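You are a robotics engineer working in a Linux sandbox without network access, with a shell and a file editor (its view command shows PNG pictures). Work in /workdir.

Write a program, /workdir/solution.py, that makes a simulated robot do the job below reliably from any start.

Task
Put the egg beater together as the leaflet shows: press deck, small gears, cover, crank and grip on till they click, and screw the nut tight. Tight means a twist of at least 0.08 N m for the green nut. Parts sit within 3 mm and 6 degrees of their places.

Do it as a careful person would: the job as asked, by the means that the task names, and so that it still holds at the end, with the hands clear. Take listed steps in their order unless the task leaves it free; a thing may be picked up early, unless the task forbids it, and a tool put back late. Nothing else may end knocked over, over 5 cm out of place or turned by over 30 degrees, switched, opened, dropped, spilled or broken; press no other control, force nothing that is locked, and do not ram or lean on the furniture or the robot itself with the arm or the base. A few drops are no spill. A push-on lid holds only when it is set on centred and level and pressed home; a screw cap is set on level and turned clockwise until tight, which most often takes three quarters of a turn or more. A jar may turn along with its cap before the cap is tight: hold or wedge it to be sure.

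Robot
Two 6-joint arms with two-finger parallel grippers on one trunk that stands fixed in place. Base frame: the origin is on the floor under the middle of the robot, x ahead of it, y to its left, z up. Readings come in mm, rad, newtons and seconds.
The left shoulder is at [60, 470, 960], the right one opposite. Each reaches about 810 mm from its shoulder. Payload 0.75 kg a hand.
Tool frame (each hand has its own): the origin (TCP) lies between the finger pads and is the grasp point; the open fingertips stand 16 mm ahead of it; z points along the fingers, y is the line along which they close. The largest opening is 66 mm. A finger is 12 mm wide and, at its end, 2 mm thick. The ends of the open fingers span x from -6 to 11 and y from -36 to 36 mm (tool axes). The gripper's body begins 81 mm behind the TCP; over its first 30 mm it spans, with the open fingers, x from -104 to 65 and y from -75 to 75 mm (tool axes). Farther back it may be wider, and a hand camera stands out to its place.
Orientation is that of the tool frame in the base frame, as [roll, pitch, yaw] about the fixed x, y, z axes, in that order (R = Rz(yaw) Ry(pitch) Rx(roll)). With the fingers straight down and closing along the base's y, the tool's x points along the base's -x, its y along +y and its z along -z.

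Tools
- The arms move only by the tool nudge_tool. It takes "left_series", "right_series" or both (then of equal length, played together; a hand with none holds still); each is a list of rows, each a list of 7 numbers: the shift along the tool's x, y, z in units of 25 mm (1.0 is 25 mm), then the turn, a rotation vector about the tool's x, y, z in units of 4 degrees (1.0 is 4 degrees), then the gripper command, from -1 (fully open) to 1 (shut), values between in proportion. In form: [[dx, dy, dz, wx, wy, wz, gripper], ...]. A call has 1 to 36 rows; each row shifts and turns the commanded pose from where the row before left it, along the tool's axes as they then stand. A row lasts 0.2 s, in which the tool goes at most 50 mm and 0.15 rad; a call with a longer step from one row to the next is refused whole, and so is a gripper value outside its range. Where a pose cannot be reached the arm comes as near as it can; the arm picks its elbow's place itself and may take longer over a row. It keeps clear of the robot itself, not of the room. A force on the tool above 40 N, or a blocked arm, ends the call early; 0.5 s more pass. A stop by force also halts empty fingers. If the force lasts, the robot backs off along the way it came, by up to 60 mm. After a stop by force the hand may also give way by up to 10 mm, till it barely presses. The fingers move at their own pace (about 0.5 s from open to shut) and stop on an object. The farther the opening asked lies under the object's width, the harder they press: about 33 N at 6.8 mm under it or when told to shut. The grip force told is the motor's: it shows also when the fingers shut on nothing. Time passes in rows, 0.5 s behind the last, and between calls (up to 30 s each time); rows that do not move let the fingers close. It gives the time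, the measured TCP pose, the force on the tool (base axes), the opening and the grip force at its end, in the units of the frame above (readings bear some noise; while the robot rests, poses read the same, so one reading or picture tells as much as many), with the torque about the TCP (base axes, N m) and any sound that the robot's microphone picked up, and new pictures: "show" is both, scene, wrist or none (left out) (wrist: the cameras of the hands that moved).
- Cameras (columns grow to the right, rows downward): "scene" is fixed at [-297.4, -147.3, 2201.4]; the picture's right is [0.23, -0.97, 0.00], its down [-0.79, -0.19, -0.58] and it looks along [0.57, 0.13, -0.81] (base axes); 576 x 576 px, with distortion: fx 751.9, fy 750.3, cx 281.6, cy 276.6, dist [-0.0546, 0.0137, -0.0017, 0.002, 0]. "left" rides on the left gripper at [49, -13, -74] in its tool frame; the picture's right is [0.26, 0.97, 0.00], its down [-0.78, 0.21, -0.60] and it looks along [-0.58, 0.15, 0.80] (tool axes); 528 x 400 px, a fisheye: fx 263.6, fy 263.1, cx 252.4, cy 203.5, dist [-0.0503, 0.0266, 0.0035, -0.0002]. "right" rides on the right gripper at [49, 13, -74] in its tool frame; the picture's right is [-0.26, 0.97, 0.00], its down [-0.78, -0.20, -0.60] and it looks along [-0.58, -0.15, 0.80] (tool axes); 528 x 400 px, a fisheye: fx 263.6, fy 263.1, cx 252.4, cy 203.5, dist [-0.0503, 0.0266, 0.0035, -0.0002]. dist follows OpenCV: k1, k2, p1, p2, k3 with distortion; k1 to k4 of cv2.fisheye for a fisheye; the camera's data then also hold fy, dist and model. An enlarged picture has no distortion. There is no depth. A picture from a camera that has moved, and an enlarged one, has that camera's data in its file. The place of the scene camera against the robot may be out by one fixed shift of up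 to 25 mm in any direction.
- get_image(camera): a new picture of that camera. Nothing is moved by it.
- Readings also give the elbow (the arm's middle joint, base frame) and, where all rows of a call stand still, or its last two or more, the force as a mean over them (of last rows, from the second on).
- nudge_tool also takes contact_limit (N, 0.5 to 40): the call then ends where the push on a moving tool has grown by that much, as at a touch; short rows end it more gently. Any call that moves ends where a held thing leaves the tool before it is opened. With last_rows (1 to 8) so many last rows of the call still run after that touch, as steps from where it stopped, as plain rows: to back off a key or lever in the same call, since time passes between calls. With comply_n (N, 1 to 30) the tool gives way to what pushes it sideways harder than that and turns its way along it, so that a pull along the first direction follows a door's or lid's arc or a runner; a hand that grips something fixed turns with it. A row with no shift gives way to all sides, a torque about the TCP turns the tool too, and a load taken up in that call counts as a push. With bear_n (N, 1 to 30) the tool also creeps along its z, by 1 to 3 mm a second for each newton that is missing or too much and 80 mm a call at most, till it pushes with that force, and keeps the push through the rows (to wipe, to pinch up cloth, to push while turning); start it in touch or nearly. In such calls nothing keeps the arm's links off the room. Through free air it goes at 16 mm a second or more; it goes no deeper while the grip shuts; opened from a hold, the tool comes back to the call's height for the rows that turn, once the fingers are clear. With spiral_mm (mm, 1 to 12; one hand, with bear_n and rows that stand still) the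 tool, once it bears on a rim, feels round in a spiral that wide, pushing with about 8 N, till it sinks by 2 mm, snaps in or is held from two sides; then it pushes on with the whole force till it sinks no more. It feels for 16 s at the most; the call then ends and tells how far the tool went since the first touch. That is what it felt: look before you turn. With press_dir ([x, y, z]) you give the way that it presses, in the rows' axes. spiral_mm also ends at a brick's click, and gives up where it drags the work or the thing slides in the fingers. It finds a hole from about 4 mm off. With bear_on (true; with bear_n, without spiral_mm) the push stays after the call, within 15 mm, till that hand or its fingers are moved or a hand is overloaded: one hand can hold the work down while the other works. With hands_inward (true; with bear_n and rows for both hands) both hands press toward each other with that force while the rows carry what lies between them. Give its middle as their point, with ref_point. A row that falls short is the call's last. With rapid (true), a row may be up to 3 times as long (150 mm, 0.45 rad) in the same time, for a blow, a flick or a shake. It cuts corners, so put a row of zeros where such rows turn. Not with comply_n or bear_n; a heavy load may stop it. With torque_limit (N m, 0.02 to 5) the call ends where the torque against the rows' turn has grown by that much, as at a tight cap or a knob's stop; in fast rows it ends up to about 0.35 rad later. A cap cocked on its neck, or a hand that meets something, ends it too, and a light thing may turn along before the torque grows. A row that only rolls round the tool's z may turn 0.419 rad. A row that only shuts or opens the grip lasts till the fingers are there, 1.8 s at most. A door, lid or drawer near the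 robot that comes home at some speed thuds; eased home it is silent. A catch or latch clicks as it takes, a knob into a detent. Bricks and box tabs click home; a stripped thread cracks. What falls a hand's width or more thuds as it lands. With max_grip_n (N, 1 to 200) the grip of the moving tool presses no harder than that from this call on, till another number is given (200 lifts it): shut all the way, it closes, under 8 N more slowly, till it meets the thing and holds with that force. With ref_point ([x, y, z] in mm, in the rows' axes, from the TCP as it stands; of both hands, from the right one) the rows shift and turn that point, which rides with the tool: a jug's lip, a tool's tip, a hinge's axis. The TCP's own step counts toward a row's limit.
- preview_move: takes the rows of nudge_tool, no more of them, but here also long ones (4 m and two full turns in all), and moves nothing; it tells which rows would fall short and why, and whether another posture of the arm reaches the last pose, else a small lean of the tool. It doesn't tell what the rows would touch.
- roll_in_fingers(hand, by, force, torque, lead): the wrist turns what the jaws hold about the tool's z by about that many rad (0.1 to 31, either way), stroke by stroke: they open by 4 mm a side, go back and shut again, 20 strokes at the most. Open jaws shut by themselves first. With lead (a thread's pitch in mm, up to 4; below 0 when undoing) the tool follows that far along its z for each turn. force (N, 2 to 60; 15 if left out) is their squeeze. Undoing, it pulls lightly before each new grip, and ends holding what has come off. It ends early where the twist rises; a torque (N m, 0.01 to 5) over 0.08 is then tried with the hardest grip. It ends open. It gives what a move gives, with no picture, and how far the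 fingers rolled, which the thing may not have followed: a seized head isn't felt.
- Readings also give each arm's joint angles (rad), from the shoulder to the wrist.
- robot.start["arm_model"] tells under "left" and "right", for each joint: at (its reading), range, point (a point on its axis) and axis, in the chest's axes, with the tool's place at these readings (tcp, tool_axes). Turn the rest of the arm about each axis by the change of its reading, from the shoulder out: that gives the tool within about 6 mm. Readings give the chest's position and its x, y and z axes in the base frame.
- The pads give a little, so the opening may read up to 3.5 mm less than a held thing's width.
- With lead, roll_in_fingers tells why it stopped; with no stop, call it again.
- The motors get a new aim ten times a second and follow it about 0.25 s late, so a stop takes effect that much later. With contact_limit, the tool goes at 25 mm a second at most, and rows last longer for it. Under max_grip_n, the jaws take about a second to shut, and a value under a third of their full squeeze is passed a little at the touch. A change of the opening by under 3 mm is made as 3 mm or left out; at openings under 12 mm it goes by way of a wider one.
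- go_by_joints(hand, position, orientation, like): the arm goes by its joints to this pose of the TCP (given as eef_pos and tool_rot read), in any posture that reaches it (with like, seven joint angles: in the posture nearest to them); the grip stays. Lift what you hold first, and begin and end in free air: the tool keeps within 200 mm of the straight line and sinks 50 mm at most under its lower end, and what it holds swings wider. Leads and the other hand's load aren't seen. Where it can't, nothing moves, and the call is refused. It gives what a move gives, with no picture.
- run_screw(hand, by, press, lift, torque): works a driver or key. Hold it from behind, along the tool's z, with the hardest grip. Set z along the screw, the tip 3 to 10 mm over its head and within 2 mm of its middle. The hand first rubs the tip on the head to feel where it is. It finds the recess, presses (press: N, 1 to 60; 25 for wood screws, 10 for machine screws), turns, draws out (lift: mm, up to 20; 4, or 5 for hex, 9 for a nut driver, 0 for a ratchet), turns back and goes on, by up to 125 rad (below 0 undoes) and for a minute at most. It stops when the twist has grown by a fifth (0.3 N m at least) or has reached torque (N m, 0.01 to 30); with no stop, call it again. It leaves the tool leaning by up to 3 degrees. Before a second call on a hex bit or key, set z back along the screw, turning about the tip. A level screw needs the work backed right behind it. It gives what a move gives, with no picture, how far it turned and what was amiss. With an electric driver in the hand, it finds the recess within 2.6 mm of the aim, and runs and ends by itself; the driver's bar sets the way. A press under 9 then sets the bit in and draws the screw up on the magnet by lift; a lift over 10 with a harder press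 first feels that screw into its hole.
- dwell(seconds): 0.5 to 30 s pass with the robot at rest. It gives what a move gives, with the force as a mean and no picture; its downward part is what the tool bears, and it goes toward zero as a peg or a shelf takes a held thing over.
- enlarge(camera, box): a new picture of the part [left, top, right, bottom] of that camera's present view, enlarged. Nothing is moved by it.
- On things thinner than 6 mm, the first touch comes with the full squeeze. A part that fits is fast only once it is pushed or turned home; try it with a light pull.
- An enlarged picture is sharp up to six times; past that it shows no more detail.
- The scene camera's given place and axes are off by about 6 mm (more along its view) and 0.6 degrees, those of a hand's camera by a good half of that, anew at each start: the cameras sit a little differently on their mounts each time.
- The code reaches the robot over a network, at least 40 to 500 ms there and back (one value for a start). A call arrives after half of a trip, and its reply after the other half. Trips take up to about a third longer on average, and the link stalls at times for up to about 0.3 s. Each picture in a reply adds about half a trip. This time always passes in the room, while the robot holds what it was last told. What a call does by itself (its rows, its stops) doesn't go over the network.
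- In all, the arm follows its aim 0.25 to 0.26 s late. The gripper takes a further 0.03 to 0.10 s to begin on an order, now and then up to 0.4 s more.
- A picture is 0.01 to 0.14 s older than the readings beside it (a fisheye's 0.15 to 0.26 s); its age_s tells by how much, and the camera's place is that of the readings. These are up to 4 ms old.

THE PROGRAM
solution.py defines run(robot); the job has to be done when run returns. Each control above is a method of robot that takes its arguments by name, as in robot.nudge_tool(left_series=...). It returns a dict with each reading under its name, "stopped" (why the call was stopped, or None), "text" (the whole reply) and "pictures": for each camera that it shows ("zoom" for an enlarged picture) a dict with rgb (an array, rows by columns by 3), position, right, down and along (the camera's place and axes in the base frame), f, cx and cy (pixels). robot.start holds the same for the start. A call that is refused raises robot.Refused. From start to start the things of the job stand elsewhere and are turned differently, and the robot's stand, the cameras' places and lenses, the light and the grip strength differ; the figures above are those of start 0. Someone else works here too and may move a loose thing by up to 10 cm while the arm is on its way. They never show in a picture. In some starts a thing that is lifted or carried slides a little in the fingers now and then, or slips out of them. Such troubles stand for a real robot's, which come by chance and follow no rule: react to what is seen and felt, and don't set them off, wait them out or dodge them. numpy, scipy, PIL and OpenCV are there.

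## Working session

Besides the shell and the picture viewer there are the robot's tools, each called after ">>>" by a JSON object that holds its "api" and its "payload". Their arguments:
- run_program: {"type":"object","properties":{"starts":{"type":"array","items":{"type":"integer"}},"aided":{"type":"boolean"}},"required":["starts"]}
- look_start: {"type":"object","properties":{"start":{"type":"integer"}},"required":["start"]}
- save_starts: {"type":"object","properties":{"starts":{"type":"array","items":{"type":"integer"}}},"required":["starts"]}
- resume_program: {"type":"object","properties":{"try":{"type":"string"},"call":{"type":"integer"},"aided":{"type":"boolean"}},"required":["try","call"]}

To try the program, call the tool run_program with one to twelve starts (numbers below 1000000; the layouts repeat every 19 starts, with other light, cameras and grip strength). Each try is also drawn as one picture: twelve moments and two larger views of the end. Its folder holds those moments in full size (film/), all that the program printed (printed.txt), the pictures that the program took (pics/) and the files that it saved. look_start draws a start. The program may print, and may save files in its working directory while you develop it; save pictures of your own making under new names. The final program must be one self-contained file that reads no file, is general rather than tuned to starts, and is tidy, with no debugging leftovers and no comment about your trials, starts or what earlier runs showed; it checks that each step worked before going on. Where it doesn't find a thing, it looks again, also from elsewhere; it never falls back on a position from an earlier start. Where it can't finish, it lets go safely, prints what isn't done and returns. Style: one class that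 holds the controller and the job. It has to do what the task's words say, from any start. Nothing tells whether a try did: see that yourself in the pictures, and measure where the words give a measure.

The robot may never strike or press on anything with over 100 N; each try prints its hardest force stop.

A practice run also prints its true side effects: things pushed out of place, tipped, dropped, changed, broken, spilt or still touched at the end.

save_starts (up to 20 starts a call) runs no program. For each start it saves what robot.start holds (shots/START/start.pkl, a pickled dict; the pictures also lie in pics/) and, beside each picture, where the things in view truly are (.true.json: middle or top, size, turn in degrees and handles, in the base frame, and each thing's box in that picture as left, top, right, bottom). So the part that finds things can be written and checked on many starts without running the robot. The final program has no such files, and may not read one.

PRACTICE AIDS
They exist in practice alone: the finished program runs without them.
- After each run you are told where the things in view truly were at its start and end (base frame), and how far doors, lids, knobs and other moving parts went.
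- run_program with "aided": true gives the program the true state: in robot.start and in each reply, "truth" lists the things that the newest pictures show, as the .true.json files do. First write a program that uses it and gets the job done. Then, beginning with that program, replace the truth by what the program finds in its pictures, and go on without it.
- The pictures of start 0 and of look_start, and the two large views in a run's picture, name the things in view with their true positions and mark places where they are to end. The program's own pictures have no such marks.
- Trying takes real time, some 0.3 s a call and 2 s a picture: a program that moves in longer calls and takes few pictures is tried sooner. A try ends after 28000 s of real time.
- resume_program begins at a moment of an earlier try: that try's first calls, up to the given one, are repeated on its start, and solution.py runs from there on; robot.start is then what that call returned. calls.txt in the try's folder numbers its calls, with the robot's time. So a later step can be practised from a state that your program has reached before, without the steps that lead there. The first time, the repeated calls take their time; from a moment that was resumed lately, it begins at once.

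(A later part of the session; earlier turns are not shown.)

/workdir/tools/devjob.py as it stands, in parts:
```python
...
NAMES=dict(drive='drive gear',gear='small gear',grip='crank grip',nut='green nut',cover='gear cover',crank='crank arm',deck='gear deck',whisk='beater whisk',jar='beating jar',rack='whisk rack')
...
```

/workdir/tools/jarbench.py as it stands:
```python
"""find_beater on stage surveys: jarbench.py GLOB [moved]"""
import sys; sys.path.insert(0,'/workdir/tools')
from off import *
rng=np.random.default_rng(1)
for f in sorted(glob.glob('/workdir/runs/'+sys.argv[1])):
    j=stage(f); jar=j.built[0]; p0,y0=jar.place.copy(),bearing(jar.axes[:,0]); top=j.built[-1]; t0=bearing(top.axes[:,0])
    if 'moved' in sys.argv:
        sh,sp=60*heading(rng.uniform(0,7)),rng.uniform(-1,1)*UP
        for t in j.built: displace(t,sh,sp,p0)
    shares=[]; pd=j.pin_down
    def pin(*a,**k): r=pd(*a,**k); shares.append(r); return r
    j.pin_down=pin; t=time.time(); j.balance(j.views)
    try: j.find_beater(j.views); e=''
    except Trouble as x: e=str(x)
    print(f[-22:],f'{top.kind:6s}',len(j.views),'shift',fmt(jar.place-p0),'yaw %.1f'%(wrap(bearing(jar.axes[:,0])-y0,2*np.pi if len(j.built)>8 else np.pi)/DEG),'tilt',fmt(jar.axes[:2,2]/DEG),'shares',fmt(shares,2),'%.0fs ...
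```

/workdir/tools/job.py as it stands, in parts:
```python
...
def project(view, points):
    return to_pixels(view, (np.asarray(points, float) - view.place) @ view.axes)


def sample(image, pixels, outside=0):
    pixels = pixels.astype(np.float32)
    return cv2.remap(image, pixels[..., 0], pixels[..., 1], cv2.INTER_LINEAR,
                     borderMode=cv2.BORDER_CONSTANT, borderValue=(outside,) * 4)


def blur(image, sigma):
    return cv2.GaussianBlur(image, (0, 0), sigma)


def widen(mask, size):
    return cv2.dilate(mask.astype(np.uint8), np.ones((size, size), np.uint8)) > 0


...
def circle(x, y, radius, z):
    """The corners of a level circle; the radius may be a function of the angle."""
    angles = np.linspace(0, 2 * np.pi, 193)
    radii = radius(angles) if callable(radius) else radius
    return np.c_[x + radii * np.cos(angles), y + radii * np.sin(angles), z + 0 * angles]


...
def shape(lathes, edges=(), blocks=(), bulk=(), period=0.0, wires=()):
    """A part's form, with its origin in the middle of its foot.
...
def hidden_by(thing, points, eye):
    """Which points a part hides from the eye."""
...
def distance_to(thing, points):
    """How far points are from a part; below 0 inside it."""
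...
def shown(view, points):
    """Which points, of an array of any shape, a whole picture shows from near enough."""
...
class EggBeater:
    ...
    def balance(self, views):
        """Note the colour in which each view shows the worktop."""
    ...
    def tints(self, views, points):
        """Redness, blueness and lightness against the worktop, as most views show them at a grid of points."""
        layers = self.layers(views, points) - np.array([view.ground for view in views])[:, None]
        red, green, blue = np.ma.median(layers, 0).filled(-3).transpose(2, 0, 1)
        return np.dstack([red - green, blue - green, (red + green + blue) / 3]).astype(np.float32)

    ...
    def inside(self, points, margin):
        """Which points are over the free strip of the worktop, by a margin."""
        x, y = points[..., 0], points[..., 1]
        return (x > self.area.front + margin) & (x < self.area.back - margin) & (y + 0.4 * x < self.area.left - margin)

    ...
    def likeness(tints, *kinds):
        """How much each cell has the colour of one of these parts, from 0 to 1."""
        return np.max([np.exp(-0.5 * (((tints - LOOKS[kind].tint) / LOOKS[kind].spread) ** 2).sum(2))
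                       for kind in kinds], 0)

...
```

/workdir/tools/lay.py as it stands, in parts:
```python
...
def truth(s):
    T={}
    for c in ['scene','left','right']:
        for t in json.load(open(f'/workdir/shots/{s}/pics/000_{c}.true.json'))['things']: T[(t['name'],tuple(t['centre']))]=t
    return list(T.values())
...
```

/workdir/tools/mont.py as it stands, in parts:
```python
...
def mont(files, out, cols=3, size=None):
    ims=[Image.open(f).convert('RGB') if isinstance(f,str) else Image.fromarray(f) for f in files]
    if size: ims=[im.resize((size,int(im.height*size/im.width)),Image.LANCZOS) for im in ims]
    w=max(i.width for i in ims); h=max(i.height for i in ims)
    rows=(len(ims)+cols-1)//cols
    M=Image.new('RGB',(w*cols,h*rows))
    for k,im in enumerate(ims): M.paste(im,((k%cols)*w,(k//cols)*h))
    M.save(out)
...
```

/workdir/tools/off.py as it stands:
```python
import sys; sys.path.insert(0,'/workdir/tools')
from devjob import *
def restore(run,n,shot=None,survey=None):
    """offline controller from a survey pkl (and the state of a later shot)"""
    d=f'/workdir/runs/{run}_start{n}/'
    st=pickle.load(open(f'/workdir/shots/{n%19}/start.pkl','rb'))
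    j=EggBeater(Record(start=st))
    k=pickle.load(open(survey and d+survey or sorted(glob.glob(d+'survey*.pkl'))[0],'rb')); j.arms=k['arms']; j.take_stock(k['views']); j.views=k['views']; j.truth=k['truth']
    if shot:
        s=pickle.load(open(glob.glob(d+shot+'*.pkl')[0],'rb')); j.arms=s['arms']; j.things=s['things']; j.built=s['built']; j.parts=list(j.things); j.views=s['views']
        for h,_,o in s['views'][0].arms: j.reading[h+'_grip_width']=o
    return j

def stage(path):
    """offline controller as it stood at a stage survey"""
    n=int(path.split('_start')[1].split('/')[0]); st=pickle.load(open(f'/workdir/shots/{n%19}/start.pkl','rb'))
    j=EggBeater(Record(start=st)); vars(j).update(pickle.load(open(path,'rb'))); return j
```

View /workdir/v/a.jpg

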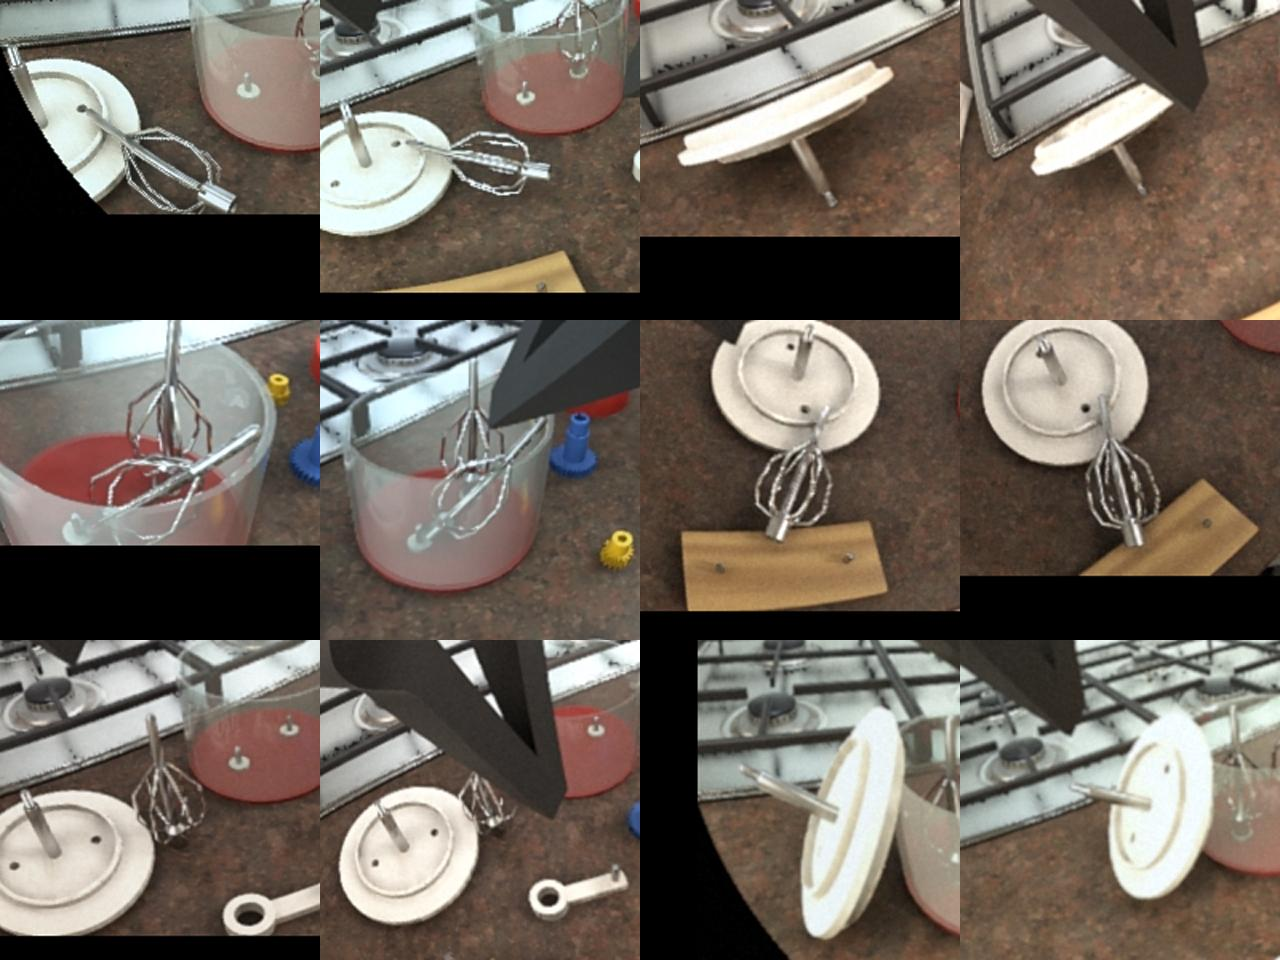

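```bash
cd /workdir; export OMP_NUM_THREADS=1
cat > /tmp/cases.py <<'E'
import sys; sys.path.insert(0,'/workdir/tools')
from off import *
def cases():
    out=[]
    for n,k,i in [(0,'whisk',0),(7,'whisk',0),(10,'whisk',1),(12,'whisk',0),(15,'whisk',0),(17,'whisk',0),(6,'deck',-1),(17,'deck',-1)]:
        out.append((sorted(glob.glob(f'/workdir/runs/029_start{n}/stage*'))[i],k))
    return out
def load(f,k):
    j=stage(f); T=[t for t in j.truth[NAMES[k]] if t['tilt']>8 or t['centre'][2]==954][0]
    j.balance(j.views); j.things=[t for t in j.things if t.kind!=k or t.place[2]>905 and t.axes[2,2]>.99]
    return j,T
E
cat > /tmp/d.py <<'E'
from cases import *
ims=[]
G=np.stack(np.meshgrid(np.arange(200,640,4.),np.arange(-100,420,4.),TOP+np.arange(4,120,6.),indexing='ij'),-1); P=G.reshape(len(G),-1,3)
for f,k in cases():
    j,T=load(f,k); t0=time.time(); S=np.zeros(P.shape[:2]); W=S+0
    for v in j.views:
        tint=np.log(v.rgb+np.float32(8))-v.ground; r,g,b=tint.transpose(2,0,1); tint=np.dstack([r-g,b-g,(r+g+b)/3])
        L=np.clip((tint[...,2]-0.3)/0.3,0,1).astype(np.float32)
        L=blur(cv2.dilate(L,np.ones((5,5))),2)
        hit=v.place+(P-v.place)*(TOP-v.place[2])/(P[...,2:]-v.place[2])
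        ok=shown(v,P)&j.inside(hit,0)
        S+=sample(L,project(v,P))*ok; W+=ok
    V=(S/(W+0.7)).reshape(G.shape[:3])
    for t in j.things: V[distance_to(t,G.reshape(-1,3)).reshape(V.shape)<8]=0
    V=np.clip((V-0.55)/0.25,0,1)
    im=np.dstack([np.clip(V.sum(2)*30,0,255)]*3).astype(np.uint8); im=cv2.resize(im,None,fx=2.4,fy=2.4); c=(np.array(T['centre'])-G[0,0,0])/4*2.4; cv2.circle(im,(int(c[1]),int(c[0])),3,(255,0,0),-1); ims.append(im); print(f[-22:],T['centre'],time.time()-t0)
mont(ims,'/workdir/v/a.jpg',4)
E
cd /tmp; python3 d.py
```

```text
9_start0/stage0128.pkl [498.0, 135.0, 922.0] 5.319929361343384
9_start7/stage0132.pkl [322.0, 114.0, 919.0] 4.727956056594849
_start10/stage0235.pkl [441.0, 64.0, 951.0] 4.19617486000061
_start12/stage0128.pkl [343.0, 200.0, 922.0] 4.156312465667725
_start15/stage0130.pkl [478.0, 162.0, 954.0] 4.141709327697754
_start17/stage0129.pkl [481.0, 327.0, 919.0] 4.46372652053833
9_start6/stage0425.pkl [460.0, 190.0, 928.0] 4.721242666244507
_start17/stage0452.pkl [535.0, 152.0, 970.0] 4.755997657775879
```

View /workdir/v/a.jpg

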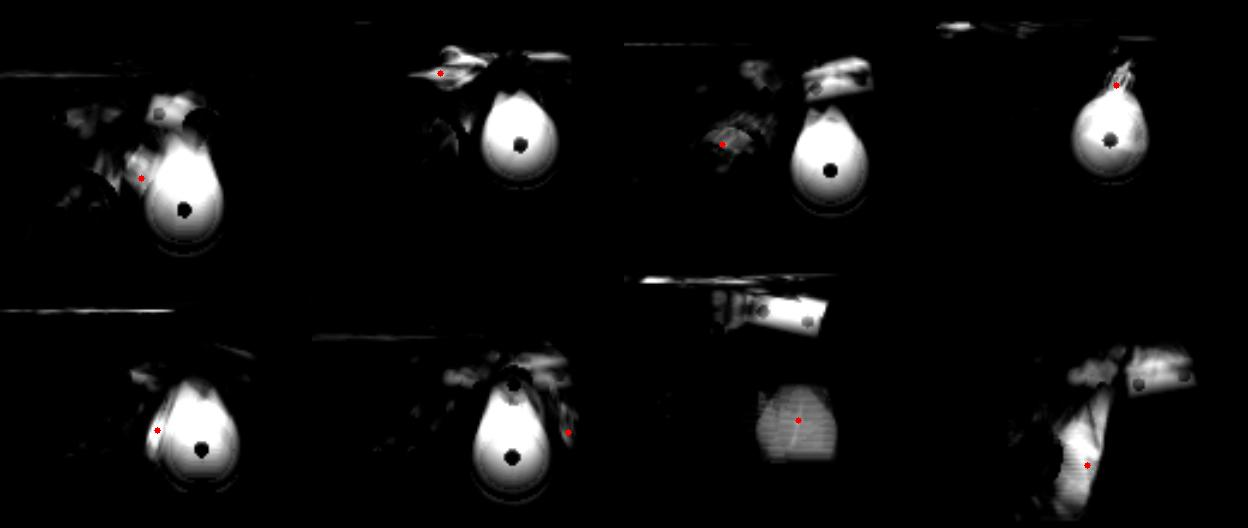

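```bash
cd /workdir; export OMP_NUM_THREADS=1; cat > /tmp/d.py <<'E'
from cases import *
from scipy import ndimage
def strays(self,kind,views):
    """Where, at any height, the views agree on a part's colour in front of the bare worktop."""
    heights=np.arange(4,120,6); seen,total=np.zeros((2,len(heights),*CELLS.shape[:2]),np.float32)
    for view in views:
        open_=shown(view,CELLS)&self.inside(CELLS,5)
        for thing in self.things: open_[open_]=~hidden_by(thing,CELLS[open_],view.place)
        open_=~widen(~open_,5)
        like=self.likeness(self.tints([view],CELLS),kind).astype(np.float32)
        if kind=='whisk': like=cv2.dilate(like,np.ones((4,4)))
        maps=np.dstack([like*open_,open_]).astype(np.float32)
        foot=((view.place-CELLS[0,0])/2)[1::-1]
        for k,h in enumerate(heights):
            s=1-h/(view.place[2]-TOP)
            w=cv2.warpAffine(maps,np.c_[s*np.eye(2),(1-s)*foot],maps.shape[1::-1]); seen[k]+=w[...,0]; total[k]+=w[...,1]
    return seen/(total+1),heights
if __name__=='__main__':
  ims=[]
  for f,k in cases():
    j,T=load(f,k); t0=time.time(); V,H=strays(j,k,j.views); V=np.clip((V-0.35)/0.25,0,1)
    im=np.dstack([np.clip(V.sum(0)*30,0,255)]*3).astype(np.uint8); c=(np.array(T['centre'])-CELLS[0,0])/2; cv2.circle(im,(int(c[1]),int(c[0])),2,(255,0,0),-1); ims.append(im[:,220:]); print(f[-22:],T['centre'],time.time()-t0)
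  mont(ims,'/workdir/v/a.jpg',4)
E
cd /tmp; python3 d.py
```

```text
9_start0/stage0128.pkl [498.0, 135.0, 922.0] 6.260084390640259
9_start7/stage0132.pkl [322.0, 114.0, 919.0] 5.808492660522461
_start10/stage0235.pkl [441.0, 64.0, 951.0] 6.005113840103149
_start12/stage0128.pkl [343.0, 200.0, 922.0] 6.562537908554077
_start15/stage0130.pkl [478.0, 162.0, 954.0] 6.690786361694336
_start17/stage0129.pkl [481.0, 327.0, 919.0] 6.612442493438721
9_start6/stage0425.pkl [460.0, 190.0, 928.0] 6.55225682258606
_start17/stage0452.pkl [535.0, 152.0, 970.0] 6.14899468421936
```

View /workdir/v/a.jpg

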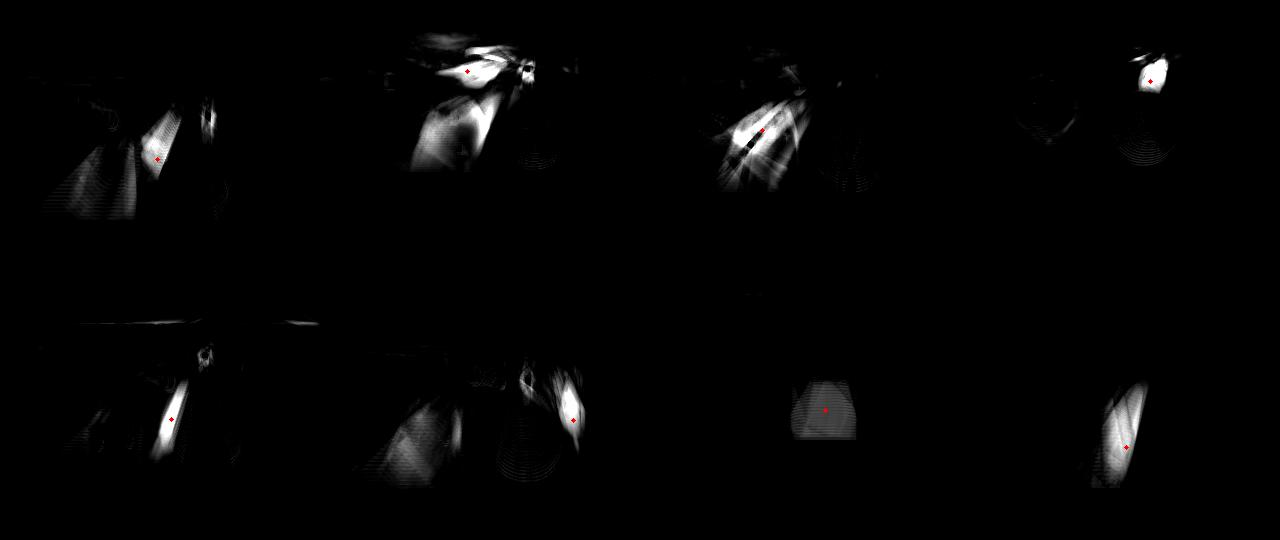

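```bash
cd /workdir; ls; wc -l src/*.py; ls /tmp/*.py
```

```text
exp.py
pics
runs
shots
solution.py
src
start0
tools
v
  179 src/a_head.py
  378 src/a_shapes.py
  258 src/b_arm.py
  113 src/b_plan.py
  143 src/c_cal.py
  157 src/c_find.py
  104 src/d_choose.py
  247 src/e_hand.py
  100 src/e_nut.py
  150 src/f_job.py
 1829 total
/tmp/a.py
/tmp/a1.py
/tmp/a2.py
/tmp/a3.py
/tmp/a4.py
/tmp/b.py
/tmp/c.py
/tmp/c1.py
/tmp/c2.py
/tmp/cases.py
/tmp/d.py
/tmp/d1.py
/tmp/d2.py
/tmp/d3.py
/tmp/d4.py
/tmp/d5.py
/tmp/e.py
/tmp/final.py
/tmp/g1.py
/tmp/g2.py
/tmp/g3.py
/tmp/n1.py
/tmp/n2.py
/tmp/n3.py
/tmp/r43.py
/tmp/s2.py
/tmp/s3.py
/tmp/t1.py
/tmp/t2.py
/tmp/w1.py
/tmp/w2.py
```

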